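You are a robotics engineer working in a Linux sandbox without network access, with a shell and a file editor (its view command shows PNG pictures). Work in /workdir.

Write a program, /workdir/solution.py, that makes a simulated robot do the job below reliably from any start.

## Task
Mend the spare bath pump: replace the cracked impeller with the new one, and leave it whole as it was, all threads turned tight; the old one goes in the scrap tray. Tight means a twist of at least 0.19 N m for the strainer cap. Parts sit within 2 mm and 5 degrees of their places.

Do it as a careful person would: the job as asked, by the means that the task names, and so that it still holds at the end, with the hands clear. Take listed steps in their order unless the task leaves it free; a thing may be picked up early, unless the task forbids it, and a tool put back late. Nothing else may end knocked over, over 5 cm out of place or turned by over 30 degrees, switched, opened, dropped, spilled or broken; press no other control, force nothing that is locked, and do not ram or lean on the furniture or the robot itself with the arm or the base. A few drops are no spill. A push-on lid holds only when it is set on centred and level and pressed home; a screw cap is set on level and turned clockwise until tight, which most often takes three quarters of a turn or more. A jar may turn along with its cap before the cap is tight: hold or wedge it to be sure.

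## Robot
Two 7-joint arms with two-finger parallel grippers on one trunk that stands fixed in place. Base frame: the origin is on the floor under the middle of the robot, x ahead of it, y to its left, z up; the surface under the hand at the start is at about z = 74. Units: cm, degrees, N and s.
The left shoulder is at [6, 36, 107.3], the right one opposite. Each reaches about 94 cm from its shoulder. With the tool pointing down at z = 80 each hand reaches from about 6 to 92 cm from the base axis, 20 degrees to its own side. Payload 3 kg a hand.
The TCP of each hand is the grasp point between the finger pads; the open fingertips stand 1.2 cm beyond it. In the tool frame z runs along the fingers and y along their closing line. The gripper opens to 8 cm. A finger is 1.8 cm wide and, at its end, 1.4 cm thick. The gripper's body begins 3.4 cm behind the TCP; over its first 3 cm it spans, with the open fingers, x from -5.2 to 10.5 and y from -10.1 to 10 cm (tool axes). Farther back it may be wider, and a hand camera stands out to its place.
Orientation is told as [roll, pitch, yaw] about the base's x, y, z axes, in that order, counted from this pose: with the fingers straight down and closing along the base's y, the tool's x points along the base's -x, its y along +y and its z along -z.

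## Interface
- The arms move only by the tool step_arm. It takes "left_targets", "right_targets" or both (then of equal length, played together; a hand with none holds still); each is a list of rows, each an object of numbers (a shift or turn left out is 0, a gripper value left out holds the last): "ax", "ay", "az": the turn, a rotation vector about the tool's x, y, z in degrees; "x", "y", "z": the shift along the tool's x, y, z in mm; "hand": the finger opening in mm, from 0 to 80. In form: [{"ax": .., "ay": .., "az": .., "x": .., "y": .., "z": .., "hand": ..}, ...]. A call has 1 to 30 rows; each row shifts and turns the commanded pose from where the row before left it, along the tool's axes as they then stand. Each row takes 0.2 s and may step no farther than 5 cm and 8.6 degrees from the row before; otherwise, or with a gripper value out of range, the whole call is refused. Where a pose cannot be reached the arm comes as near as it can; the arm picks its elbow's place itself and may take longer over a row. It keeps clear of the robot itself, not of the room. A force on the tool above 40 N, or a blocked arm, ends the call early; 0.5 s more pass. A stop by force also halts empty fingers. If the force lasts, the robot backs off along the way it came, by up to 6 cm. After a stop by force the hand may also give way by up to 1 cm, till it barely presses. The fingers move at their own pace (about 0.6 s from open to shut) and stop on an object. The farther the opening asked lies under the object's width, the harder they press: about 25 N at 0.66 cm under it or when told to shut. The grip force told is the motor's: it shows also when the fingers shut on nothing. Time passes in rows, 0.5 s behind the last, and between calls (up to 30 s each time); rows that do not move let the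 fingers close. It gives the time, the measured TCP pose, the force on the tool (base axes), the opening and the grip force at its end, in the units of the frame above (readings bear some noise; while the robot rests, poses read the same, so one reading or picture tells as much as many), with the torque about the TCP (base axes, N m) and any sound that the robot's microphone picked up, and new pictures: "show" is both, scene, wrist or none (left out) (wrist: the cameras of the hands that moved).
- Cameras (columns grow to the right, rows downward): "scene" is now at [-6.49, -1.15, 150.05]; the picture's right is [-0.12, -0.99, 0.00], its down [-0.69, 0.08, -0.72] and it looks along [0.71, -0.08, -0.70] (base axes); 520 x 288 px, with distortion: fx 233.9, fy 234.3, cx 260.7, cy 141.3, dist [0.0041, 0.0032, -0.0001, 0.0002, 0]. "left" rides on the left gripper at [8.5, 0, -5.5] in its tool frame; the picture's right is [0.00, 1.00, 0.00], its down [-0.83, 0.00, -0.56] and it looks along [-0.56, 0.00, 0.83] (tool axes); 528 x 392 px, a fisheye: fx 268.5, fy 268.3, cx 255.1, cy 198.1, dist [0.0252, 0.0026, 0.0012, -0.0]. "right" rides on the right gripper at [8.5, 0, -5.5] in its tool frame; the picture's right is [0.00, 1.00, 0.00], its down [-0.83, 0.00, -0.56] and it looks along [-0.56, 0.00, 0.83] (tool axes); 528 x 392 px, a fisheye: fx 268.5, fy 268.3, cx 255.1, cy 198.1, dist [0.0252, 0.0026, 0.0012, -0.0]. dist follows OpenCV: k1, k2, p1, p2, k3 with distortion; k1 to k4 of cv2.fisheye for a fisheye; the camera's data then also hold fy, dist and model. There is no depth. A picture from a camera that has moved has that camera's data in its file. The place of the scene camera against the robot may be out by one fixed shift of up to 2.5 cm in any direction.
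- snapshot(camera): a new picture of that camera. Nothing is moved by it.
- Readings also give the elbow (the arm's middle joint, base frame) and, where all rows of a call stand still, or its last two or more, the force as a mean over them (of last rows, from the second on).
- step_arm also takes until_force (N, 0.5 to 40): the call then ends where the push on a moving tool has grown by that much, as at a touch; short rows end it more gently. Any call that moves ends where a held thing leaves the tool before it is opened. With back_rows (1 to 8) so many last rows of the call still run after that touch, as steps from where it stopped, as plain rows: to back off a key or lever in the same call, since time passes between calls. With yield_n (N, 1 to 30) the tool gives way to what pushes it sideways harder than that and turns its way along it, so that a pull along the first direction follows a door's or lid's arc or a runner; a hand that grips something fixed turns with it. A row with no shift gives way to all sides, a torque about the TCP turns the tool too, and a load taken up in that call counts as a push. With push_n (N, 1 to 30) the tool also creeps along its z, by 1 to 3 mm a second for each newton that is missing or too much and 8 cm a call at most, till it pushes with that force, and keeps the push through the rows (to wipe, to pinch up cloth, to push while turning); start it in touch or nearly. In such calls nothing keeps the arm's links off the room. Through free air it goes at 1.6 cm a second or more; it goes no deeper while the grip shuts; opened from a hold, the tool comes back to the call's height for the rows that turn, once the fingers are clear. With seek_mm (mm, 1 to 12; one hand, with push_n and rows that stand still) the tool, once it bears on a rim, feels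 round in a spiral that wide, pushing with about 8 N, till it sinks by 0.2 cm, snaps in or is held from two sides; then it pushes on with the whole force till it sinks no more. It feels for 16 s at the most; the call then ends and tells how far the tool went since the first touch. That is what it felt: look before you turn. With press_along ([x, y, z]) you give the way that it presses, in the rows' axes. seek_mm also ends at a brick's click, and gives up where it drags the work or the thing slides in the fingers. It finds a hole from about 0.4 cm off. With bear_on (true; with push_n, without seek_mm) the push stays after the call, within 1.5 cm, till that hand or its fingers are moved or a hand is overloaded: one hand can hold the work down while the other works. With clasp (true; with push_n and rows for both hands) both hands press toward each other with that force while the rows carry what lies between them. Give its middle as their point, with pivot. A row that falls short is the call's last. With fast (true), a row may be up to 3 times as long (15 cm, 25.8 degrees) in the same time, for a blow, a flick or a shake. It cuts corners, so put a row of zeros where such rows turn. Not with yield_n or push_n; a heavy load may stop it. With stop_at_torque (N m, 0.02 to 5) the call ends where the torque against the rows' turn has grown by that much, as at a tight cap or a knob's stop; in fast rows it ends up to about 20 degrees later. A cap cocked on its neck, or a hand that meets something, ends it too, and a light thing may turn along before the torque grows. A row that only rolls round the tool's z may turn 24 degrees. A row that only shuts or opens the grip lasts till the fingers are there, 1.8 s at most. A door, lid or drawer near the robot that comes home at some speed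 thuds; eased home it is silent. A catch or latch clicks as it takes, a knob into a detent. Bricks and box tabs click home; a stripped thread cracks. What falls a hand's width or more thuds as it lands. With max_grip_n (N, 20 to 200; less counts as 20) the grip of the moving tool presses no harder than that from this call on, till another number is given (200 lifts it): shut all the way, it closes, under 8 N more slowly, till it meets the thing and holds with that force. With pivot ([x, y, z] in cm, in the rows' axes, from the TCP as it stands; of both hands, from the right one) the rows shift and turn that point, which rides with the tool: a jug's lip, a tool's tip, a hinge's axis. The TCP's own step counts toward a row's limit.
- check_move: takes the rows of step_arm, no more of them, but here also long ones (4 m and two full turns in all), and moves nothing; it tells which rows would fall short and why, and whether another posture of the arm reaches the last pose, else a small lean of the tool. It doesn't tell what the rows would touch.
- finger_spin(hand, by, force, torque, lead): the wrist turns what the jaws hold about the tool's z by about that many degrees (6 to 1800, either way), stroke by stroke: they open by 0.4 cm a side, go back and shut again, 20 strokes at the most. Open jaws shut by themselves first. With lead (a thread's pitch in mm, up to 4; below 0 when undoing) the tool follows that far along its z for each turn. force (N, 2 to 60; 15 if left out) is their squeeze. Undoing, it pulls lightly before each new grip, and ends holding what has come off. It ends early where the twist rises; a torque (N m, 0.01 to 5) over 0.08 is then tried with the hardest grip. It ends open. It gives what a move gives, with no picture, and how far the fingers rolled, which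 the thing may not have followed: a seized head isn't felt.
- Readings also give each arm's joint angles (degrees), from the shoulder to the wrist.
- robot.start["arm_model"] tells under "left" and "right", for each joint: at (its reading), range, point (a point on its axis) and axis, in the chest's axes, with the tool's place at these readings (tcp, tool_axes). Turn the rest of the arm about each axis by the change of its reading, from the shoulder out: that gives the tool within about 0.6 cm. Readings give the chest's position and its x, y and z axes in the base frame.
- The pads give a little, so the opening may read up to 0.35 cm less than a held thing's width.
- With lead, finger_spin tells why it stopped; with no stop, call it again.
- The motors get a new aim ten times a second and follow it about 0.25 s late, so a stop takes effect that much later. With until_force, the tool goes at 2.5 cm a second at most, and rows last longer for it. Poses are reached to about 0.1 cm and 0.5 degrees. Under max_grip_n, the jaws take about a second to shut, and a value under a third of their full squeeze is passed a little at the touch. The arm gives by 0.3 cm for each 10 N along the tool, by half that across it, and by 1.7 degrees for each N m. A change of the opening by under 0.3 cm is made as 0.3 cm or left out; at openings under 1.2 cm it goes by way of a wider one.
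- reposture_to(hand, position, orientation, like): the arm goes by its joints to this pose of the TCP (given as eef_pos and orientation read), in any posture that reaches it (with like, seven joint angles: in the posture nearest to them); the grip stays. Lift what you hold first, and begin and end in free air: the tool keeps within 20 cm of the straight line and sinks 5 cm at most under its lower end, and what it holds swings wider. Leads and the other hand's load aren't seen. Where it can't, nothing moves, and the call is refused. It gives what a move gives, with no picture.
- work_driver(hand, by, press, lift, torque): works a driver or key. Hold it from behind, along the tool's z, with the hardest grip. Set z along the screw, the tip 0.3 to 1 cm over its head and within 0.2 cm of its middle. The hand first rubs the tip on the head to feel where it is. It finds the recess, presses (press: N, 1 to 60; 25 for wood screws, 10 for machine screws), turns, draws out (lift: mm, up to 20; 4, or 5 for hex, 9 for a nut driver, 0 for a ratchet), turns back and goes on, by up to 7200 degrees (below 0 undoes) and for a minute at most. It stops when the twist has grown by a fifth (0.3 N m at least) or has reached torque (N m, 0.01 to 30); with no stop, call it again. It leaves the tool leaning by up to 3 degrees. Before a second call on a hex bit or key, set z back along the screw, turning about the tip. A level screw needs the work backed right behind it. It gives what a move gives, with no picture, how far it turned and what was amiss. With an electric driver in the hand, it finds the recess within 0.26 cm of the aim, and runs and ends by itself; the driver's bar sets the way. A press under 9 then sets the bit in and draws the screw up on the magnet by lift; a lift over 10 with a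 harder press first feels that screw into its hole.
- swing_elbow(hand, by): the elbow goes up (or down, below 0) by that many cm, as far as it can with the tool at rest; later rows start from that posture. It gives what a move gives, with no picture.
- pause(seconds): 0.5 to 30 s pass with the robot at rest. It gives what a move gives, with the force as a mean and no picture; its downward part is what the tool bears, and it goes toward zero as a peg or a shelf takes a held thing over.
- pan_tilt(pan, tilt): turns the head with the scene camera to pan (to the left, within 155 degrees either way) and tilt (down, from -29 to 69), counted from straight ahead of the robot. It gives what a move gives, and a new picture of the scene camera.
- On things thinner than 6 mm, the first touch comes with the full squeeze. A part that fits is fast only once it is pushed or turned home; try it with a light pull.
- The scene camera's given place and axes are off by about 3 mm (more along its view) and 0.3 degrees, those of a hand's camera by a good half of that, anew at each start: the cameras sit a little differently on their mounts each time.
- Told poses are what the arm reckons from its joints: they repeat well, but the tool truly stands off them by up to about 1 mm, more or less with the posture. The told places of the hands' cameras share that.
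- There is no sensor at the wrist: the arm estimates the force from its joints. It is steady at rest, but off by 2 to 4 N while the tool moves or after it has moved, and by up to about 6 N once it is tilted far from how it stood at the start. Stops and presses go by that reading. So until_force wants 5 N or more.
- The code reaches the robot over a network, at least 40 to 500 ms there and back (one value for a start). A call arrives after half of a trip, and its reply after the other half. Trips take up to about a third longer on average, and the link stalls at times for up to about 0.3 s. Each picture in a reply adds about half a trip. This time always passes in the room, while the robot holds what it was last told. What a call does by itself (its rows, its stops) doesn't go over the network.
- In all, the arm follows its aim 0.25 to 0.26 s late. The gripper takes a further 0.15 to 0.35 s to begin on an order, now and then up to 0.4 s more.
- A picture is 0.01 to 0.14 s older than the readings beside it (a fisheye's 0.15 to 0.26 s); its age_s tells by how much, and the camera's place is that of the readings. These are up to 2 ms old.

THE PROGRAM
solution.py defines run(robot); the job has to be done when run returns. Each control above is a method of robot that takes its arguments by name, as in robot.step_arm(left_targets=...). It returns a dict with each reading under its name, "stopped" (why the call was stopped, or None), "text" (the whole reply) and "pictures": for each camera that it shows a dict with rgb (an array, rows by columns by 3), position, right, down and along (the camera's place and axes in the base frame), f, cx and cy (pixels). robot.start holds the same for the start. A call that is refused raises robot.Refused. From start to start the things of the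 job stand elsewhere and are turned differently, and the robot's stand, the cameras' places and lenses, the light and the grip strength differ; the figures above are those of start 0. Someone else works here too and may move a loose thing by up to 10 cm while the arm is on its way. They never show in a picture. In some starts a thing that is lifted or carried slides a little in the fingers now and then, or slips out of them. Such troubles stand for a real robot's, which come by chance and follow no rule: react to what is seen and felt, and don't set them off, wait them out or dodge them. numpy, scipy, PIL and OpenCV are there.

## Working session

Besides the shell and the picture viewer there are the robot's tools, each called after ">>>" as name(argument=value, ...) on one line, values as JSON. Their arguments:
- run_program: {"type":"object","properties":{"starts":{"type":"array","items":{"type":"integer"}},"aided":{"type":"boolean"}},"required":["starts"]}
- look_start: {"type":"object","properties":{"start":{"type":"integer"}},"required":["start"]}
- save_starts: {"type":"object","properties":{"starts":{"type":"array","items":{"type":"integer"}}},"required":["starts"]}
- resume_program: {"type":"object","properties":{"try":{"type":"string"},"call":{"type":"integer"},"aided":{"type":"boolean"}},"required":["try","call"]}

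Start 0 reads:
time: 0.0
left_eef_pos: [55.76, 16.88, 111.51]
left_orientation: [0.0, 0.0, 0.0]
left_force: [0.0, 0.0, 0.0]
left_ft_torque: [0.0, 0.0, 0.0]
left_gripper_width: 8.0
left_grip_force: 0.1
left_joint angles: [15.8, -4.2, 5.1, 116.9, 0.4, 67.3, 20.7]
left_elbow: [11.51, 33.7, 139.4]
right_eef_pos: [47.89, -33.2, 103.08]
right_orientation: [0.0, 0.0, 0.2]
right_force: [0.0, 0.0, 0.0]
right_ft_torque: [0.0, 0.0, 0.0]
right_gripper_width: 8.0
right_grip_force: 0.2
right_joint angles: [0.2, -19.3, 3.6, 145.6, 1.4, 53.7, 2.5]
right_elbow: [3.29, -35.49, 139.81]
chest position: [0.0, -0.02, 107.32]
chest axes: [[1.0, 0.0, 0.0], [0.0, 1.0, 0.0], [0.0, 0.0, 1.0]]
head pan, tilt: [-6.6, 44.3]
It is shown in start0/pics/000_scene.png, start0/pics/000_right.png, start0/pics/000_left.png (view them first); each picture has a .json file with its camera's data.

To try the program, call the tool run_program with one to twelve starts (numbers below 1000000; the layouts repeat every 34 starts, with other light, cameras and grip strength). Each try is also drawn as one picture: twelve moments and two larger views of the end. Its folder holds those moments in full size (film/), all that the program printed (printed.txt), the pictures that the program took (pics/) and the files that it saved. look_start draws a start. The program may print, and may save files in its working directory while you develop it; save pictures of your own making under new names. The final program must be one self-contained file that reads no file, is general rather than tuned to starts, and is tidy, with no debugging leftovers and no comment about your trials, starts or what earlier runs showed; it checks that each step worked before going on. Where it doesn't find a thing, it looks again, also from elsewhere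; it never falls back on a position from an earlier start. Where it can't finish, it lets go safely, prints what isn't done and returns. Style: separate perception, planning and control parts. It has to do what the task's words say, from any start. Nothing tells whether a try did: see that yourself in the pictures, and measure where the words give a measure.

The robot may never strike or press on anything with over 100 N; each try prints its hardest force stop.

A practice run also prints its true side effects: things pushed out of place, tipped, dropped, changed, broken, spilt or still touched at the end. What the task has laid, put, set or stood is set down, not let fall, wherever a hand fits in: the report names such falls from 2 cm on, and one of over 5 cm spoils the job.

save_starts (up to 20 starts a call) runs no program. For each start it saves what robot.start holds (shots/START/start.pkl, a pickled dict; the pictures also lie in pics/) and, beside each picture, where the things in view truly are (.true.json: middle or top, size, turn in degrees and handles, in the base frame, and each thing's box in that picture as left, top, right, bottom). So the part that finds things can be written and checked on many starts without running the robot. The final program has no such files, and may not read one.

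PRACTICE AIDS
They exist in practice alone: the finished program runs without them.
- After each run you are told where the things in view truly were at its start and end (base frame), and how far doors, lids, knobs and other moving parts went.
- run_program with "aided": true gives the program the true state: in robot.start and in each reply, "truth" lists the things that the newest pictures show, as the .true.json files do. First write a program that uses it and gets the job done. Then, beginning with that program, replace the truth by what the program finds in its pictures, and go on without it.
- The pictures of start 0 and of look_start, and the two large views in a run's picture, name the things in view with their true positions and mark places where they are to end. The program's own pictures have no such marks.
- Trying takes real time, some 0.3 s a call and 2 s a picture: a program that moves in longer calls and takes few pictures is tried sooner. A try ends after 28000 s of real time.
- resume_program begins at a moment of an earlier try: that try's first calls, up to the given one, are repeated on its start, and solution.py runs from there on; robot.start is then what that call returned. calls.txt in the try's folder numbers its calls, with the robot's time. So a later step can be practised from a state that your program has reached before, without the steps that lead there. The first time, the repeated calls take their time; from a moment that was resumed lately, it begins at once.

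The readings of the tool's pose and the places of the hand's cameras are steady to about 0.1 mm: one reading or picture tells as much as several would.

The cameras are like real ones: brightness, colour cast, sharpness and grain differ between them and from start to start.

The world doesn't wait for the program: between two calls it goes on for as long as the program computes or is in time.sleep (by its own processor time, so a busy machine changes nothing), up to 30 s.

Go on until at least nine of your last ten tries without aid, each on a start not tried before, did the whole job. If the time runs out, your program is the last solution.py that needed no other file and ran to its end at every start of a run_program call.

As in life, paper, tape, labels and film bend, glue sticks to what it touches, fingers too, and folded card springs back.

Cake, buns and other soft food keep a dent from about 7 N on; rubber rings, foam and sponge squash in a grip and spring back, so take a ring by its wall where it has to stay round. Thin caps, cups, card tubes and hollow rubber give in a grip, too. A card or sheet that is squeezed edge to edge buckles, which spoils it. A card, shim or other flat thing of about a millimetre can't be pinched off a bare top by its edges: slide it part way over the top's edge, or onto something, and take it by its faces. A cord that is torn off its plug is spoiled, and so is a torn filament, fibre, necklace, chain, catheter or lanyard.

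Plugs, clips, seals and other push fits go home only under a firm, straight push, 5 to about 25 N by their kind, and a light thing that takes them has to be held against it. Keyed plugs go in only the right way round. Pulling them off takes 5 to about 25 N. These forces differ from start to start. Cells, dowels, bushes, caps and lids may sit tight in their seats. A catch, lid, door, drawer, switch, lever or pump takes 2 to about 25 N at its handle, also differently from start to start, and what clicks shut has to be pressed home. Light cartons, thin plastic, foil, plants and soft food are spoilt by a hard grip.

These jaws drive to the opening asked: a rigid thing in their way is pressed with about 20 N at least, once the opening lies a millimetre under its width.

```bash
cd /workdir; ls -laR . | head -50; cat start0/pics/*.json; nproc; free -g; python3 -c "import cv2, scipy, numpy; print(cv2.__version__, scipy.__version__, numpy.__version__)"; python3 --version; pip list 2>/dev/null
```

```text
.:
total 16
drwxr-xr-x  4 agent agent 4096 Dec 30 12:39 .
drwxr-xr-x 22 root  root  4096 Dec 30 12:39 ..
drwxr-xr-x  2 agent agent 4096 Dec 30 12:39 pics
drwxr-xr-x  3 agent agent 4096 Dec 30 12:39 start0

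./pics:
total 8
drwxr-xr-x 2 agent agent 4096 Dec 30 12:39 .
drwxr-xr-x 4 agent agent 4096 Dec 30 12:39 ..

./start0:
total 12
drwxr-xr-x 3 agent agent 4096 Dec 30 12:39 .
drwxr-xr-x 4 agent agent 4096 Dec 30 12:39 ..
drwxr-xr-x 2 agent agent 4096 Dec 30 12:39 pics

./start0/pics:
total 776
drwxr-xr-x 2 agent agent   4096 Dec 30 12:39 .
drwxr-xr-x 3 agent agent   4096 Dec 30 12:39 ..
-rw-r--r-- 1 agent agent    263 Jan  1  1970 000_left.json
-rw-r--r-- 1 agent agent 276375 Jan  1  1970 000_left.png
-rw-r--r-- 1 agent agent    266 Jan  1  1970 000_right.json
-rw-r--r-- 1 agent agent 265331 Jan  1  1970 000_right.png
-rw-r--r-- 1 agent agent    275 Jan  1  1970 000_scene.json
-rw-r--r-- 1 agent agent 228795 Jan  1  1970 000_scene.png
{"position": [47.28, 16.84, 117.05], "right": [-0.0008, 1.0, 0.0012], "down": [0.8272, 0.0, 0.5619], "along": [0.5619, 0.0015, -0.8272], "f": 268.5, "cx": 255.1, "cy": 198.1, "fy": 268.3, "dist": [0.0252, 0.0026, 0.0012, -0.0], "model": "fisheye", "age_s": 0.207}{"position": [39.48, -33.21, 108.55], "right": [-0.0035, 1.0, 0.0003], "down": [0.8264, 0.0028, 0.5631], "along": [0.5631, 0.0023, -0.8264], "f": 268.5, "cx": 255.1, "cy": 198.1, "fy": 268.3, "dist": [0.0252, 0.0026, 0.0012, -0.0], "model": "fisheye", "age_s": 0.19}{"position": [-6.49, -1.15, 150.05], "right": [-0.1152, -0.9933, 0.0], "down": [-0.6939, 0.0805, -0.7156], "along": [0.7108, -0.0825, -0.6985], "f": 233.9, "cx": 260.7, "cy": 141.3, "fy": 234.3, "dist": [0.0041, 0.0032, -0.0001, 0.0002, 0], "model": "radial", "age_s": 0.077}2
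               total        used        free      shared  buff/cache   available
Mem:               3           0           3           0           0           3
Swap:              0           0           0
4.12.0 1.16.1 2.3.5
Python 3.13.15
```

View /workdir/start0/pics/000_scene.png

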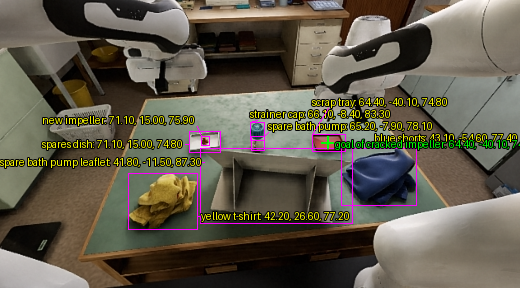

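View /workdir/start0/pics/000_right.png

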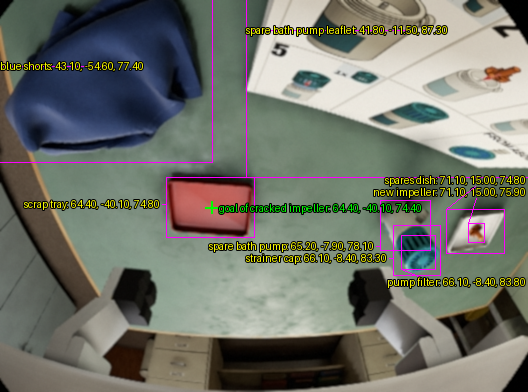

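View /workdir/start0/pics/000_left.png

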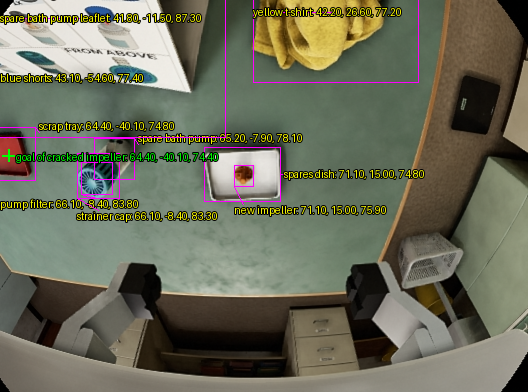

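>>> save_starts(starts=[0,1,2,3,4,5,6,7,8,9,10,11,12,13,14,15,16,17,18,19])

```text
shots/0: start.pkl, pics/000_scene.true.json, pics/000_right.true.json, pics/000_left.true.json
shots/1: start.pkl, pics/000_scene.true.json, pics/000_right.true.json, pics/000_left.true.json
shots/2: start.pkl, pics/000_scene.true.json, pics/000_right.true.json, pics/000_left.true.json
shots/3: start.pkl, pics/000_scene.true.json, pics/000_right.true.json, pics/000_left.true.json
shots/4: start.pkl, pics/000_scene.true.json, pics/000_right.true.json, pics/000_left.true.json
shots/5: start.pkl, pics/000_scene.true.json, pics/000_right.true.json, pics/000_left.true.json
shots/6: start.pkl, pics/000_scene.true.json, pics/000_right.true.json, pics/000_left.true.json
shots/7: start.pkl, pics/000_scene.true.json, pics/000_right.true.json, pics/000_left.true.json
shots/8: start.pkl, pics/000_scene.true.json, pics/000_right.true.json, pics/000_left.true.json
shots/9: start.pkl, pics/000_scene.true.json, pics/000_right.true.json, pics/000_left.true.json
shots/10: start.pkl, pics/000_scene.true.json, pics/000_right.true.json, pics/000_left.true.json
shots/11: start.pkl, pics/000_scene.true.json, pics/000_right.true.json, pics/000_left.true.json
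shots/12: start.pkl, pics/000_scene.true.json, pics/000_right.true.json, pics/000_left.true.json
shots/13: start.pkl, pics/000_scene.true.json, pics/000_right.true.json, pics/000_left.true.json
shots/14: start.pkl, pics/000_scene.true.json, pics/000_right.true.json, pics/000_left.true.json
shots/15: start.pkl, pics/000_scene.true.json, pics/000_right.true.json, pics/000_left.true.json
shots/16: start.pkl, pics/000_scene.true.json, pics/000_right.true.json, pics/000_left.true.json
shots/17: start.pkl, pics/000_scene.true.json, pics/000_right.true.json, pics/000_left.true.json
shots/18: start.pkl, pics/000_scene.true.json, pics/000_right.true.json, pics/000_left.true.json
shots/19: start.pkl, pics/000_scene.true.json, pics/000_right.true.json, pics/000_left.true.json
```

>>> look_start(start=1)

```text
time: 0.0
left_eef_pos: [61.12, 29.13, 102.45]
left_orientation: [0.0, 0.0, 0.1]
left_force: [0.0, 0.0, 0.0]
left_ft_torque: [0.0, 0.0, 0.0]
left_gripper_width: 7.99
left_grip_force: 0.1
left_joint angles: [4.6, 4.1, 2.6, 120.6, -0.2, 55.3, 7.3]
left_elbow: [16.4, 34.81, 138.21]
right_eef_pos: [59.65, -23.25, 111.34]
right_orientation: [0.0, 0.0, 0.1]
right_force: [0.0, 0.0, 0.0]
right_ft_torque: [0.0, 0.0, 0.0]
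right_gripper_width: 7.99
right_grip_force: 0.0
right_joint angles: [8.5, -1.1, 4.8, 113.4, 0.1, 67.6, 13.2]
right_elbow: [13.51, -34.21, 139.01]
chest position: [0.01, -0.01, 107.3]
chest axes: [[1.0, 0.0004, 0.0], [-0.0004, 1.0, 0.0], [0.0, 0.0, 1.0]]
head pan, tilt: [3.5, 44.4]
pictures: runs/002_start1/pics/000_scene.png, runs/002_start1/pics/000_right.png, runs/002_start1/pics/000_left.png
```

```bash
cd /workdir; ls; ls shots/0 shots/0/pics; cat shots/0/pics/000_scene.true.json; echo; cat shots/0/pics/000_right.true.json; echo; python3 -c "
import pickle
d=pickle.load(open('shots/0/start.pkl','rb'))
for k,v in d.items():
    if k=='pictures':
        for c,p in v.items(): print(c,{a:(b if a!='rgb' else b.shape) for a,b in p.items()})
    else: print(k,':',v)
"
```

```text
pics
runs
shots
start0
shots/0:
pics
start.pkl

shots/0/pics:
000_left.json
000_left.png
000_left.true.json
000_right.json
000_right.png
000_right.true.json
000_scene.json
000_scene.png
000_scene.true.json
{"time_s": 0.0, "things": [{"name": "spare bath pump", "centre": [65.2, -7.9, 78.1], "size": [5.6, 7.7, 8.2], "yaw": 65.0, "tilt": 0, "foot_top_z": [74.0, 82.2], "box": [251, 136, 264, 150]}, {"name": "new impeller", "centre": [71.1, 15.0, 75.9], "size": [3.4, 3.4, 3.0], "yaw": 93.0, "tilt": 0, "foot_top_z": [74.4, 77.4], "box": [201, 136, 209, 145]}, {"name": "pump filter", "centre": [66.1, -8.4, 83.8], "size": [4.5, 4.5, 2.6], "yaw": 65.0, "tilt": 0, "foot_top_z": [82.5, 85.1]}, {"name": "strainer cap", "centre": [66.1, -8.4, 83.3], "size": [5.7, 5.7, 4.6], "yaw": 65.0, "tilt": 0, "foot_top_z": [81.0, 85.6], "box": [250, 122, 264, 140]}, {"name": "pump scrap", "top": [64.4, -40.1, 74.4], "size": [12.4, 9.4], "yaw": 85.0}, {"name": "spare bath pump leaflet", "centre": [41.8, -11.5, 87.3], "size":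 [42.0, 19.3, 26.5], "yaw": 77.0, "tilt": 0, "foot_top_z": [74.0, 100.5], "box": [200, 148, 352, 223]}, {"name": "blue shorts", "centre": [43.1, -54.6, 77.4], "corners": [[35.0, -42.2, 74.3], [37.6, -65.1, 74.1], [52.4, -62.0, 77.4], [46.9, -39.7, 74.2]], "top_z": 85.5, "own_corners": [[47.7, -55.6, 74.1], [46.8, -42.7, 74.1], [36.4, -42.8, 74.5], [33.8, -57.6, 74.2]], "lies_open": 0.18, "neck": [41.1, -47.0, 74.1], "box": [341, 148, 416, 205]}, {"name": "scrap tray", "centre": [64.4, -40.1, 74.8], "size": [13.0, 10.0, 1.6], "yaw": 85.0, "tilt": 0, "foot_top_z": [74.0, 75.6], "box": [312, 134, 345, 151]}, {"name": "yellow t-shirt", "centre": [42.2, 26.6, 77.2], "corners": [[32.3, 31.0, 74.2], [49.3, 16.6, 74.3], [52.3, 21.5, 74.4], [37.5, 38.3, 74.8]], "top_z": 85.1, "own_corners": [[50.1, 27.0, 74.1], [42.9, 26.2, 74.1], [37.3, 36.4, 74.1], [47.7, 18.9, 74.1]], "lies_open": 0.2, "neck": [33.8, 28.8, 74.5], "box": [128, 173, 197, 229]}, {"name": "spares dish", "centre": [71.1, 15.0, 74.8], "size": [13.0, 10.0, 1.6], "yaw": 93.0, "tilt": 0, "foot_top_z": [74.0, 75.6], "box": [189, 131, 220, 152]}]}
{"time_s": 0.0, "things": [{"name": "spare bath pump", "centre": [65.2, -7.9, 78.1], "size": [5.6, 7.7, 8.2], "yaw": 65.0, "tilt": 0, "foot_top_z": [74.0, 82.2], "box": [380, 200, 430, 250]}, {"name": "new impeller", "centre": [71.1, 15.0, 75.9], "size": [3.4, 3.4, 3.0], "yaw": 93.0, "tilt": 0, "foot_top_z": [74.4, 77.4], "box": [468, 223, 484, 242]}, {"name": "pump filter", "centre": [66.1, -8.4, 83.8], "size": [4.5, 4.5, 2.6], "yaw": 65.0, "tilt": 0, "foot_top_z": [82.5, 85.1], "box": [401, 235, 435, 269]}, {"name": "strainer cap", "centre": [66.1, -8.4, 83.3], "size": [5.7, 5.7, 4.6], "yaw": 65.0, "tilt": 0, "foot_top_z": [81.0, 85.6], "box": [393, 225, 440, 275]}, {"name":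 "pump scrap", "top": [64.4, -40.1, 74.4], "size": [12.4, 9.4], "yaw": 85.0}, {"name": "spare bath pump leaflet", "centre": [41.8, -11.5, 87.3], "size": [42.0, 19.3, 26.5], "yaw": 77.0, "tilt": 0, "foot_top_z": [74.0, 100.5], "box": [246, -118, 571, 177]}, {"name": "blue shorts", "centre": [43.1, -54.6, 77.4], "corners": [[35.0, -42.2, 74.3], [37.6, -65.1, 74.1], [52.4, -62.0, 77.4], [46.9, -39.7, 74.2]], "top_z": 85.5, "own_corners": [[47.7, -55.6, 74.1], [46.8, -42.7, 74.1], [36.4, -42.8, 74.5], [33.8, -57.6, 74.2]], "lies_open": 0.18, "neck": [41.1, -47.0, 74.1], "box": [-2, -25, 212, 162]}, {"name": "scrap tray", "centre": [64.4, -40.1, 74.8], "size": [13.0, 10.0, 1.6], "yaw": 85.0, "tilt": 0, "foot_top_z": [74.0, 75.6], "box": [166, 177, 254, 237]}, {"name": "yellow t-shirt", "centre": [42.2, 26.6, 77.2], "corners": [[32.3, 31.0, 74.2], [49.3, 16.6, 74.3], [52.3, 21.5, 74.4], [37.5, 38.3, 74.8]], "top_z": 85.1, "own_corners": [[50.1, 27.0, 74.1], [42.9, 26.2, 74.1], [37.3, 36.4, 74.1], [47.7, 18.9, 74.1]], "lies_open": 0.2, "neck": [33.8, 28.8, 74.5]}, {"name": "spares dish", "centre": [71.1, 15.0, 74.8], "size": [13.0, 10.0, 1.6], "yaw": 93.0, "tilt": 0, "foot_top_z": [74.0, 75.6], "box": [446, 209, 504, 253]}]}
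stopped : None
text : time: 0.0
left_eef_pos: [55.76, 16.88, 111.51]
left_orientation: [0.0, 0.0, 0.0]
left_force: [0.0, 0.0, 0.0]
left_ft_torque: [0.0, 0.0, 0.0]
left_gripper_width: 8.0
left_grip_force: 0.1
left_joint angles: [15.8, -4.2, 5.1, 116.9, 0.4, 67.3, 20.7]
left_elbow: [11.51, 33.7, 139.4]
right_eef_pos: [47.89, -33.2, 103.08]
right_orientation: [0.0, 0.0, 0.2]
right_force: [0.0, 0.0, 0.0]
right_ft_torque: [0.0, 0.0, 0.0]
right_gripper_width: 8.0
right_grip_force: 0.2
right_joint angles: [0.2, -19.3, 3.6, 145.6, 1.4, 53.7, 2.5]
right_elbow: [3.29, -35.49, 139.81]
chest position: [0.0, -0.02, 107.32]
chest axes: [[1.0, 0.0, 0.0], [0.0, 1.0, 0.0], [0.0, 0.0, 1.0]]
head pan, tilt: [-6.6, 44.3]
time : 0.0
left_eef_pos : [55.76, 16.88, 111.51]
left_orientation : [0.0, 0.0, 0.0]
left_force : [0.0, 0.0, 0.0]
left_ft_torque : [0.0, 0.0, 0.0]
left_gripper_width : 8.0
left_grip_force : 0.1
left_joint angles : [15.8, -4.2, 5.1, 116.9, 0.4, 67.3, 20.7]
left_elbow : [11.51, 33.7, 139.4]
right_eef_pos : [47.89, -33.2, 103.08]
right_orientation : [0.0, 0.0, 0.2]
right_force : [0.0, 0.0, 0.0]
right_ft_torque : [0.0, 0.0, 0.0]
right_gripper_width : 8.0
right_grip_force : 0.2
right_joint angles : [0.2, -19.3, 3.6, 145.6, 1.4, 53.7, 2.5]
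right_elbow : [3.29, -35.49, 139.81]
chest position : [0.0, -0.02, 107.32]
chest axes : [[1.0, 0.0, 0.0], [0.0, 1.0, 0.0], [0.0, 0.0, 1.0]]
head pan, tilt : [-6.6, 44.3]
scene {'position': array([ -6.49,  -1.15, 150.05]), 'right': array([-0.1152, -0.9933,  0.    ]), 'down': array([-0.6939,  0.0805, -0.7156]), 'along': array([ 0.7108, -0.0825, -0.6985]), 'f': 233.9, 'cx': 260.7, 'cy': 141.3, 'fy': 234.3, 'dist': array([ 0.0041,  0.0032, -0.0001,  0.0002,  0.    ]), 'model': 'radial', 'age_s': 0.077, 'rgb': (288, 520, 3)}
right {'position': array([ 39.48, -33.21, 108.55]), 'right': array([-3.5e-03,  1.0e+00,  3.0e-04]), 'down': array([0.8264, 0.0028, 0.5631]), 'along': array([ 0.5631,  0.0023, -0.8264]), 'f': 268.5, 'cx': 255.1, 'cy': 198.1, 'fy': 268.3, 'dist': array([ 0.0252,  0.0026,  0.0012, -0.    ]), 'model': 'fisheye', 'age_s': 0.19, 'rgb': (392, 528, 3)}
left {'position': array([ 47.28,  16.84, 117.05]), 'right': array([-8.0e-04,  1.0e+00,  1.2e-03]), 'down': array([0.8272, 0.    , 0.5619]), 'along': array([ 0.5619,  0.0015, -0.8272]), 'f': 268.5, 'cx': 255.1, 'cy': 198.1, 'fy': 268.3, 'dist': array([ 0.0252,  0.0026,  0.0012, -0.    ]), 'model': 'fisheye', 'age_s': 0.207, 'rgb': (392, 528, 3)}
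arm_model : {'left': {'at': [15.76, -4.21, 5.1, 116.92, 0.42, 67.31, 20.7], 'range': [[-164.0, 164.0], [-99.0, 99.0], [-164.0, 164.0], [6.0, 174.0], [-164.0, 164.0], [-33.0, 179.0], [-209.0, 119.0]], 'point': [[6.0, 36.0, 0.0], [6.0, 36.0, 0.0], [3.76, 36.63, 31.51], [11.45, 33.7, 32.12], [47.55, 20.0, 24.9], [47.55, 20.0, 24.9], [55.77, 16.89, 14.2]], 'axis': [[0.0, 0.0, -1.0], [0.2717, 0.9624, 0.0], [0.0707, -0.02, -0.9973], [0.356, 0.9345, 0.0065], [-0.8629, 0.326, 0.3862], [0.3533, 0.9355, -0.0002], [0.0005, 0.0, 1.0]], 'slides': [False, False, False, False, False, False, False], 'tcp': [55.77, 16.89, 4.2], 'tool_axes': [[-1.0, -0.0001, 0.0005], [-0.0001, 1.0, 0.0], [-0.0005, 0.0, -1.0]]}, 'right': {'at': [0.17, -19.35, 3.6, 145.6, 1.42, 53.69, 2.54], 'range': [[-164.0, 164.0], [-99.0, 99.0], [-164.0, 164.0], [6.0, 174.0], [-164.0, 164.0], [-33.0, 179.0], [-209.0, 119.0]], 'point': [[6.0, -36.0, 0.0], [6.0, -36.0, 0.0], [-4.47, -36.03, 29.82], [3.3, -35.49, 32.54], [39.08, -33.6, 16.47], [39.08, -33.6, 16.47], [47.88, -33.19, 5.77]], 'axis': [[0.0, 0.0, 1.0], [-0.0029, 1.0, 0.0], [-0.3313, -0.001, 0.9435], [-0.0621, 0.9979, -0.0208], [0.8052, 0.0378, -0.5918], [-0.0474, 0.9989, -0.0008], [0.0006, -0.0008, -1.0]], 'slides': [False, False, False, False, False, False, False], 'tcp': [47.89, -33.2, -4.23], 'tool_axes': [[-1.0, -0.0032, -0.0006], [-0.0032, 1.0, -0.0008], [0.0006, -0.0008, -1.0]]}}
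```

View /workdir/runs/002_start1/pics/000_scene.png

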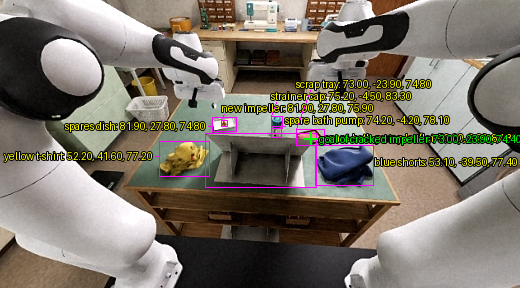

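View /workdir/runs/002_start1/pics/000_right.png

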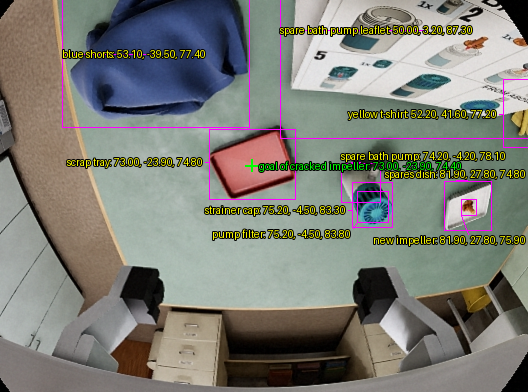

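View /workdir/runs/002_start1/pics/000_left.png

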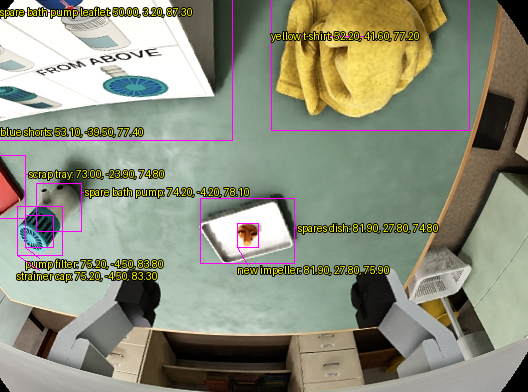

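```bash
cd /workdir; cat > tab.py <<'E'
import json,glob,pickle,sys
for s in sorted(int(p.split('/')[1]) for p in glob.glob('shots/*/start.pkl')):
    T={}
    for c in ('scene','left','right'):
        for t in json.load(open(f'shots/{s}/pics/000_{c}.true.json'))['things']:
            T[t['name']]=t
    d=pickle.load(open(f'shots/{s}/start.pkl','rb'))
    print('==',s,'L',d['left_eef_pos'],'R',d['right_eef_pos'],d['head pan, tilt'],d['chest position'])
    for n,t in T.items():
        if n=='pump scrap': continue
        print('   ',n,t.get('centre'),t.get('size'),t.get('yaw'),t.get('foot_top_z'))
E
python3 tab.py
```

```text
== 0 L [55.76, 16.88, 111.51] R [47.89, -33.2, 103.08] [-6.6, 44.3] [0.0, -0.02, 107.32]
    spare bath pump [65.2, -7.9, 78.1] [5.6, 7.7, 8.2] 65.0 [74.0, 82.2]
    new impeller [71.1, 15.0, 75.9] [3.4, 3.4, 3.0] 93.0 [74.4, 77.4]
    pump filter [66.1, -8.4, 83.8] [4.5, 4.5, 2.6] 65.0 [82.5, 85.1]
    strainer cap [66.1, -8.4, 83.3] [5.7, 5.7, 4.6] 65.0 [81.0, 85.6]
    spare bath pump leaflet [41.8, -11.5, 87.3] [42.0, 19.3, 26.5] 77.0 [74.0, 100.5]
    blue shorts [43.1, -54.6, 77.4] None None None
    scrap tray [64.4, -40.1, 74.8] [13.0, 10.0, 1.6] 85.0 [74.0, 75.6]
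    yellow t-shirt [42.2, 26.6, 77.2] None None None
    spares dish [71.1, 15.0, 74.8] [13.0, 10.0, 1.6] 93.0 [74.0, 75.6]
== 1 L [61.12, 29.13, 102.45] R [59.65, -23.25, 111.34] [3.5, 44.4] [0.01, -0.01, 107.3]
    spare bath pump [74.2, -4.2, 78.1] [5.6, 7.7, 8.2] 78.0 [74.0, 82.2]
    new impeller [81.9, 27.8, 75.9] [3.4, 3.4, 3.0] 111.0 [74.4, 77.4]
    pump filter [75.2, -4.5, 83.8] [4.5, 4.5, 2.6] 78.0 [82.5, 85.1]
    strainer cap [75.2, -4.5, 83.3] [5.7, 5.7, 4.6] 78.0 [81.0, 85.6]
    yellow t-shirt [52.2, 41.6, 77.2] None None None
    spare bath pump leaflet [50.0, 3.2, 87.3] [42.0, 19.3, 26.5] 89.0 [74.0, 100.5]
    spares dish [81.9, 27.8, 74.8] [13.0, 10.0, 1.6] 111.0 [74.0, 75.6]
    blue shorts [53.1, -39.5, 77.4] None None None
    scrap tray [73.0, -23.9, 74.8] [13.0, 10.0, 1.6] 111.0 [74.0, 75.6]
== 2 L [64.22, 26.31, 102.14] R [59.98, -25.83, 111.09] [-1.6, 43.8] [0.01, 0.01, 107.3]
    spare bath pump [72.3, 5.9, 78.1] [5.6, 7.7, 8.2] 104.0 [74.0, 82.2]
    new impeller [68.9, 31.7, 75.9] [3.4, 3.4, 3.0] 90.0 [74.4, 77.4]
    pump filter [73.4, 6.2, 83.8] [4.5, 4.5, 2.6] 104.0 [82.5, 85.1]
    strainer cap [73.4, 6.2, 83.3] [5.7, 5.7, 4.6] 104.0 [81.0, 85.6]
    spares dish [68.9, 31.7, 74.8] [13.0, 10.0, 1.6] 90.0 [74.0, 75.6]
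    spare bath pump leaflet [42.7, 3.7, 87.3] [42.0, 19.3, 26.5] 105.0 [74.0, 100.5]
    yellow t-shirt [42.2, 41.6, 77.2] None None None
    scrap tray [69.0, -18.1, 74.8] [13.0, 10.0, 1.6] 84.0 [74.0, 75.6]
    blue shorts [43.1, -39.6, 77.4] None None None
== 3 L [49.74, 18.24, 109.16] R [48.32, -19.65, 107.13] [1.8, 45.0] [0.01, -0.0, 107.32]
    spare bath pump [72.5, -6.2, 78.1] [5.6, 7.7, 8.2] 113.0 [74.0, 82.2]
    new impeller [67.7, 26.6, 75.9] [3.4, 3.4, 3.0] 109.0 [74.4, 77.4]
    pump filter [73.4, -5.7, 83.8] [4.5, 4.5, 2.6] 113.0 [82.5, 85.1]
    strainer cap [73.4, -5.7, 83.3] [5.7, 5.7, 4.6] 113.0 [81.0, 85.6]
    spare bath pump leaflet [38.8, 3.3, 87.3] [42.0, 19.3, 26.5] 97.0 [74.0, 100.5]
    scrap tray [62.2, -24.7, 74.8] [13.0, 10.0, 1.6] 87.0 [74.0, 75.6]
    blue shorts [43.1, -39.6, 77.4] None None None
    spares dish [67.7, 26.6, 74.8] [13.0, 10.0, 1.6] 109.0 [74.0, 75.6]
    yellow t-shirt [42.2, 41.6, 77.2] None None None
== 4 L [54.53, 12.71, 110.76] R [55.64, -26.0, 101.34] [-5.3, 43.0] [-0.01, 0.0, 107.29]
    spare bath pump [78.7, -5.4, 78.1] [5.6, 7.7, 8.2] 90.0 [74.0, 82.2]
    new impeller [64.8, 18.4, 75.9] [3.4, 3.4, 3.0] 80.0 [74.4, 77.4]
    pump filter [79.8, -5.4, 83.8] [4.5, 4.5, 2.6] 90.0 [82.5, 85.1]
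    strainer cap [79.8, -5.4, 83.3] [5.7, 5.7, 4.6] 90.0 [81.0, 85.6]
    spare bath pump leaflet [40.6, -8.1, 87.3] [42.0, 19.3, 26.5] 96.0 [74.0, 100.5]
    scrap tray [65.0, -34.7, 74.8] [13.0, 10.0, 1.6] 63.0 [74.0, 75.6]
    blue shorts [43.2, -49.6, 77.4] None None None
    spares dish [64.8, 18.4, 74.8] [13.0, 10.0, 1.6] 80.0 [74.0, 75.6]
    yellow t-shirt [42.2, 31.6, 77.2] None None None
== 5 L [54.74, 34.47, 107.45] R [64.0, -17.06, 109.11] [-5.5, 44.1] [-0.01, -0.01, 107.28]
    spare bath pump [74.4, 12.3, 78.1] [5.6, 7.7, 8.2] 95.0 [74.0, 82.2]
    new impeller [81.4, 24.9, 75.9] [3.4, 3.4, 3.0] 97.0 [74.4, 77.4]
    pump filter [75.5, 12.4, 83.8] [4.5, 4.5, 2.6] 95.0 [82.5, 85.1]
    strainer cap [75.5, 12.4, 83.3] [5.7, 5.7, 4.6] 95.0 [81.0, 85.6]
    yellow t-shirt [52.2, 41.6, 77.2] None None None
    spare bath pump leaflet [49.4, 2.0, 87.3] [42.0, 19.3, 26.5] 92.0 [74.0, 100.5]
    scrap tray [72.3, -21.0, 74.8] [13.0, 10.0, 1.6] 112.0 [74.0, 75.6]
    blue shorts [53.1, -39.5, 77.4] None None None
    spares dish [81.4, 24.9, 74.8] [13.0, 10.0, 1.6] 97.0 [74.0, 75.6]
== 6 L [48.69, 25.99, 101.76] R [51.5, -11.97, 108.34] [8.5, 45.1] [0.0, 0.01, 107.3]
    spare bath pump [64.5, 10.8, 78.1] [5.6, 7.7, 8.2] 101.0 [74.0, 82.2]
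    new impeller [67.9, 32.4, 75.9] [3.4, 3.4, 3.0] 82.0 [74.4, 77.4]
    pump filter [65.6, 11.0, 83.8] [4.5, 4.5, 2.6] 101.0 [82.5, 85.1]
    strainer cap [65.6, 11.0, 83.3] [5.7, 5.7, 4.6] 101.0 [81.0, 85.6]
    spare bath pump leaflet [47.9, 5.3, 87.3] [42.0, 19.3, 26.5] 87.0 [74.0, 100.5]
    yellow t-shirt [47.2, 46.6, 77.2] None None None
    spares dish [67.9, 32.4, 74.8] [13.0, 10.0, 1.6] 82.0 [74.0, 75.6]
    blue shorts [48.1, -34.6, 77.4] None None None
    scrap tray [74.2, -15.9, 74.8] [13.0, 10.0, 1.6] 119.0 [74.0, 75.6]
== 7 L [67.58, 13.25, 107.76] R [54.19, -29.88, 107.86] [2.5, 48.5] [0.0, -0.0, 107.29]
    spare bath pump [49.9, -9.3, 78.1] [5.6, 7.7, 8.2] -122.0 [74.0, 82.2]
    new impeller [72.5, -20.0, 75.9] [3.4, 3.4, 3.0] -85.0 [74.4, 77.4]
    pump cover [49.0, -8.8, 82.9] [4.7, 4.7, 2.6] -122.0 [81.6, 84.2]
    pump filter [49.0, -8.8, 83.8] [4.5, 4.5, 2.6] -122.0 [82.5, 85.1]
    strainer cap [49.0, -8.8, 83.3] [5.7, 5.7, 4.6] -122.0 [81.0, 85.6]
    scrap tray [65.5, 23.9, 74.8] [13.0, 10.0, 1.6] -63.0 [74.0, 75.6]
    spare bath pump leaflet [95.1, 6.0, 87.3] [42.0, 19.3, 26.5] -97.0 [74.0, 100.5]
    spares dish [72.5, -20.0, 74.8] [13.0, 10.0, 1.6] -85.0 [74.0, 75.6]
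== 8 L [55.28, 16.02, 108.01] R [63.0, -28.32, 105.94] [-1.4, 43.3] [-0.02, 0.0, 107.31]
    spare bath pump [76.0, -2.9, 78.1] [5.6, 7.7, 8.2] 58.0 [74.0, 82.2]
    new impeller [70.1, 16.1, 75.9] [3.4, 3.4, 3.0] 123.0 [74.4, 77.4]
    pump filter [76.9, -3.4, 83.8] [4.5, 4.5, 2.6] 58.0 [82.5, 85.1]
    strainer cap [76.9, -3.4, 83.3] [5.7, 5.7, 4.6] 58.0 [81.0, 85.6]
    scrap tray [72.1, -32.4, 74.8] [13.0, 10.0, 1.6] 80.0 [74.0, 75.6]
    yellow t-shirt [47.2, 31.6, 77.2] None None None
    spare bath pump leaflet [43.4, -7.3, 87.3] [42.0, 19.3, 26.5] 93.0 [74.0, 100.5]
    spares dish [70.1, 16.1, 74.8] [13.0, 10.0, 1.6] 123.0 [74.0, 75.6]
    blue shorts [48.1, -49.6, 77.4] None None None
== 9 L [50.66, 36.42, 108.4] R [50.85, -10.81, 105.87] [-1.3, 43.2] [0.02, -0.01, 107.31]
    spare bath pump [74.7, 13.5, 78.1] [5.6, 7.7, 8.2] 24.0 [74.0, 82.2]
    new impeller [70.7, 29.8, 75.9] [3.4, 3.4, 3.0] 100.0 [74.4, 77.4]
    pump filter [75.1, 12.6, 83.8] [4.5, 4.5, 2.6] 24.0 [82.5, 85.1]
    strainer cap [75.1, 12.6, 83.3] [5.7, 5.7, 4.6] 24.0 [81.0, 85.6]
    spare bath pump leaflet [41.2, 6.6, 87.3] [42.0, 19.3, 26.5] 101.0 [74.0, 100.5]
    yellow t-shirt [42.2, 46.6, 77.2] None None None
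    scrap tray [68.2, -16.6, 74.8] [13.0, 10.0, 1.6] 79.0 [74.0, 75.6]
    blue shorts [43.1, -34.6, 77.4] None None None
    spares dish [70.7, 29.8, 74.8] [13.0, 10.0, 1.6] 100.0 [74.0, 75.6]
== 10 L [50.54, 31.44, 105.56] R [52.97, -14.02, 111.01] [-1.5, 40.4] [-0.01, 0.01, 107.3]
    spare bath pump [77.0, 11.6, 78.1] [5.6, 7.7, 8.2] 108.0 [74.0, 82.2]
    new impeller [80.7, 25.6, 75.9] [3.4, 3.4, 3.0] 103.0 [74.4, 77.4]
    pump filter [78.0, 11.9, 83.8] [4.5, 4.5, 2.6] 108.0 [82.5, 85.1]
    strainer cap [78.0, 11.9, 83.3] [5.7, 5.7, 4.6] 108.0 [81.0, 85.6]
    yellow t-shirt [52.2, 41.6, 77.2] None None None
    spare bath pump leaflet [50.6, 3.3, 87.3] [42.0, 19.3, 26.5] 76.0 [74.0, 100.5]
    blue shorts [53.1, -39.5, 77.4] None None None
    spares dish [80.7, 25.6, 74.8] [13.0, 10.0, 1.6] 103.0 [74.0, 75.6]
== 11 L [56.48, 29.96, 105.02] R [57.25, -28.57, 107.13] [3.6, 42.6] [-0.01, -0.02, 107.3]
    spare bath pump [73.9, 1.6, 78.1] [5.6, 7.7, 8.2] 114.0 [74.0, 82.2]
    new impeller [78.8, 30.0, 75.9] [3.4, 3.4, 3.0] 100.0 [74.4, 77.4]
    pump filter [74.8, 2.0, 83.8] [4.5, 4.5, 2.6] 114.0 [82.5, 85.1]
    strainer cap [74.8, 2.0, 83.3] [5.7, 5.7, 4.6] 114.0 [81.0, 85.6]
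    yellow t-shirt [52.2, 41.6, 77.2] None None None
    blue shorts [53.1, -39.6, 77.4] None None None
    spare bath pump leaflet [49.7, 1.7, 87.3] [42.0, 19.3, 26.5] 97.0 [74.0, 100.5]
    spares dish [78.8, 30.0, 74.8] [13.0, 10.0, 1.6] 100.0 [74.0, 75.6]
    scrap tray [78.3, -23.3, 74.8] [13.0, 10.0, 1.6] 78.0 [74.0, 75.6]
== 12 L [61.34, 14.48, 103.61] R [45.69, -26.67, 108.63] [3.2, 45.5] [-0.0, 0.01, 107.3]
    spare bath pump [79.3, -8.2, 78.1] [5.6, 7.7, 8.2] 53.0 [74.0, 82.2]
    new impeller [71.3, 25.1, 75.9] [3.4, 3.4, 3.0] 91.0 [74.4, 77.4]
    pump filter [80.1, -8.8, 83.8] [4.5, 4.5, 2.6] 53.0 [82.5, 85.1]
    strainer cap [80.1, -8.8, 83.3] [5.7, 5.7, 4.6] 53.0 [81.0, 85.6]
    spare bath pump leaflet [44.9, -1.1, 87.3] [42.0, 19.3, 26.5] 96.0 [74.0, 100.5]
    spares dish [71.3, 25.1, 74.8] [13.0, 10.0, 1.6] 91.0 [74.0, 75.6]
    blue shorts [48.1, -44.6, 77.4] None None None
    yellow t-shirt [47.2, 36.6, 77.2] None None None
    scrap tray [69.4, -27.3, 74.8] [13.0, 10.0, 1.6] 86.0 [74.0, 75.6]
== 13 L [50.88, 13.9, 100.98] R [56.39, -20.06, 110.18] [-3.9, 43.7] [0.02, 0.0, 107.31]
    spare bath pump [73.0, -0.4, 78.1] [5.6, 7.7, 8.2] 24.0 [74.0, 82.2]
    new impeller [66.0, 21.9, 75.9] [3.4, 3.4, 3.0] 92.0 [74.4, 77.4]
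    pump filter [73.4, -1.3, 83.8] [4.5, 4.5, 2.6] 24.0 [82.5, 85.1]
    strainer cap [73.4, -1.3, 83.3] [5.7, 5.7, 4.6] 24.0 [81.0, 85.6]
    spare bath pump leaflet [39.6, -7.7, 87.3] [42.0, 19.3, 26.5] 92.0 [74.0, 100.5]
    yellow t-shirt [42.2, 31.6, 77.2] None None None
    spares dish [66.0, 21.9, 74.8] [13.0, 10.0, 1.6] 92.0 [74.0, 75.6]
    scrap tray [65.5, -34.0, 74.8] [13.0, 10.0, 1.6] 98.0 [74.0, 75.6]
== 14 L [60.27, 19.21, 105.9] R [56.72, -34.51, 109.93] [-0.3, 43.4] [-0.02, -0.01, 107.3]
    spare bath pump [76.2, -12.1, 78.1] [5.6, 7.7, 8.2] 96.0 [74.0, 82.2]
    new impeller [63.1, 19.9, 75.9] [3.4, 3.4, 3.0] 108.0 [74.4, 77.4]
    pump filter [77.2, -12.0, 83.8] [4.5, 4.5, 2.6] 96.0 [82.5, 85.1]
    strainer cap [77.2, -12.0, 83.3] [5.7, 5.7, 4.6] 96.0 [81.0, 85.6]
    spares dish [63.1, 19.9, 74.8] [13.0, 10.0, 1.6] 108.0 [74.0, 75.6]
    yellow t-shirt [42.2, 31.6, 77.2] None None None
    scrap tray [67.8, -30.1, 74.8] [13.0, 10.0, 1.6] 109.0 [74.0, 75.6]
    blue shorts [43.1, -49.6, 77.4] None None None
    spare bath pump leaflet [42.6, -9.5, 87.3] [42.0, 19.3, 26.5] 88.0 [74.0, 100.5]
== 15 L [66.95, 19.82, 105.73] R [59.76, -35.07, 101.0] [-10.8, 43.6] [0.02, -0.01, 107.31]
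    spare bath pump [69.8, -14.7, 78.1] [5.6, 7.7, 8.2] 153.0 [74.0, 82.2]
    new impeller [67.1, 17.9, 75.9] [3.4, 3.4, 3.0] 80.0 [74.4, 77.4]
    pump cover [70.3, -13.7, 82.9] [4.7, 4.7, 2.6] 153.0 [81.6, 84.2]
    pump filter [70.3, -13.7, 83.8] [4.5, 4.5, 2.6] 153.0 [82.5, 85.1]
    strainer cap [70.3, -13.7, 83.3] [5.7, 5.7, 4.6] 153.0 [81.0, 85.6]
    scrap tray [73.9, -38.4, 74.8] [13.0, 10.0, 1.6] 83.0 [74.0, 75.6]
    spare bath pump leaflet [45.9, -14.7, 87.3] [42.0, 19.3, 26.5] 82.0 [74.0, 100.5]
    spares dish [67.1, 17.9, 74.8] [13.0, 10.0, 1.6] 80.0 [74.0, 75.6]
    blue shorts [48.2, -54.6, 77.4] None None None
    yellow t-shirt [47.2, 26.6, 77.2] None None None
== 16 L [56.98, 25.23, 109.7] R [47.25, -21.14, 101.59] [8.9, 48.8] [0.0, -0.01, 107.3]
    spare bath pump [51.3, -0.9, 78.1] [5.6, 7.7, 8.2] -114.0 [74.0, 82.2]
    new impeller [69.3, -21.4, 75.9] [3.4, 3.4, 3.0] -73.0 [74.4, 77.4]
    pump cover [50.3, -0.5, 82.9] [4.7, 4.7, 2.6] -114.0 [81.6, 84.2]
    pump filter [50.3, -0.5, 83.8] [4.5, 4.5, 2.6] -114.0 [82.5, 85.1]
    strainer cap [50.3, -0.5, 83.3] [5.7, 5.7, 4.6] -114.0 [81.0, 85.6]
    spares dish [69.3, -21.4, 74.8] [13.0, 10.0, 1.6] -73.0 [74.0, 75.6]
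    scrap tray [67.1, 25.1, 74.8] [13.0, 10.0, 1.6] -128.0 [74.0, 75.6]
== 17 L [50.11, 22.86, 105.74] R [64.98, -18.24, 102.86] [1.2, 40.9] [-0.0, 0.0, 107.3]
    spare bath pump [74.2, 7.6, 78.1] [5.6, 7.7, 8.2] 145.0 [74.0, 82.2]
    new impeller [71.3, 31.7, 75.9] [3.4, 3.4, 3.0] 55.0 [74.4, 77.4]
    pump filter [74.8, 8.5, 83.8] [4.5, 4.5, 2.6] 145.0 [82.5, 85.1]
    strainer cap [74.8, 8.5, 83.3] [5.7, 5.7, 4.6] 145.0 [81.0, 85.6]
    scrap tray [74.2, -20.0, 74.8] [13.0, 10.0, 1.6] 90.0 [74.0, 75.6]
    spare bath pump leaflet [46.6, -0.3, 87.3] [42.0, 19.3, 26.5] 95.0 [74.0, 100.5]
    yellow t-shirt [47.2, 41.6, 77.2] None None None
    blue shorts [48.1, -39.6, 77.4] None None None
    spares dish [71.3, 31.7, 74.8] [13.0, 10.0, 1.6] 55.0 [74.0, 75.6]
== 18 L [51.95, 22.48, 108.6] R [53.15, -17.66, 107.51] [2.7, 44.6] [-0.01, -0.01, 107.31]
    spare bath pump [80.1, 9.0, 78.1] [5.6, 7.7, 8.2] 84.0 [74.0, 82.2]
    new impeller [72.4, 24.0, 75.9] [3.4, 3.4, 3.0] 120.0 [74.4, 77.4]
    pump filter [81.1, 8.9, 83.8] [4.5, 4.5, 2.6] 84.0 [82.5, 85.1]
    strainer cap [81.1, 8.9, 83.3] [5.7, 5.7, 4.6] 84.0 [81.0, 85.6]
    spare bath pump leaflet [39.1, -5.1, 87.3] [42.0, 19.3, 26.5] 85.0 [74.0, 100.5]
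    yellow t-shirt [42.2, 36.6, 77.2] None None None
    scrap tray [65.0, -25.3, 74.8] [13.0, 10.0, 1.6] 95.0 [74.0, 75.6]
    spares dish [72.4, 24.0, 74.8] [13.0, 10.0, 1.6] 120.0 [74.0, 75.6]
    blue shorts [43.1, -44.6, 77.4] None None None
== 19 L [54.75, 11.03, 104.16] R [47.18, -31.5, 102.91] [-5.1, 41.6] [0.0, -0.01, 107.3]
    spare bath pump [72.3, -8.6, 78.1] [5.6, 7.7, 8.2] 29.0 [74.0, 82.2]
    new impeller [70.1, 16.3, 75.9] [3.4, 3.4, 3.0] 110.0 [74.4, 77.4]
    pump filter [72.8, -9.5, 83.8] [4.5, 4.5, 2.6] 29.0 [82.5, 85.1]
    strainer cap [72.8, -9.5, 83.3] [5.7, 5.7, 4.6] 29.0 [81.0, 85.6]
    spare bath pump leaflet [36.0, -16.4, 87.3] [42.0, 19.3, 26.5] 90.0 [74.0, 100.5]
    yellow t-shirt [42.2, 26.6, 77.2] None None None
    spares dish [70.1, 16.3, 74.8] [13.0, 10.0, 1.6] 110.0 [74.0, 75.6]
    blue shorts [43.2, -54.6, 77.4] None None None
    scrap tray [71.2, -32.1, 74.8] [13.0, 10.0, 1.6] 69.0 [74.0, 75.6]
```

```bash
cd /workdir; mkdir -p view; cat > mont.py <<'E'
import sys,cv2,numpy as np
def mont(files,out,cols=3,scale=1.0,label=True):
    ims=[]
    for f in files:
        im=cv2.imread(f) if isinstance(f,str) else f
        if scale!=1: im=cv2.resize(im,None,fx=scale,fy=scale,interpolation=cv2.INTER_CUBIC if scale>1 else cv2.INTER_AREA)
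        if label and isinstance(f,str): cv2.putText(im,f[-34:],(3,12),cv2.FONT_HERSHEY_SIMPLEX,0.4,(0,255,255),1)
        ims.append(im)
    h=max(i.shape[0] for i in ims);w=max(i.shape[1] for i in ims)
    rows=(len(ims)+cols-1)//cols
    M=np.zeros((rows*h,cols*w,3),np.uint8)
    for k,i in enumerate(ims):
        M[k//cols*h:k//cols*h+i.shape[0],k%cols*w:k%cols*w+i.shape[1]]=i
    cv2.imwrite(out,M)
if __name__=='__main__':
    mont(sys.argv[4:],sys.argv[1],int(sys.argv[2]),float(sys.argv[3]))
E
python3 mont.py view/m.png 3 1 $(for i in 2 3 4 5 6 7 8 9 10 11 12 13; do echo shots/$i/pics/000_scene.png; done)
```

```text
(no output)
```

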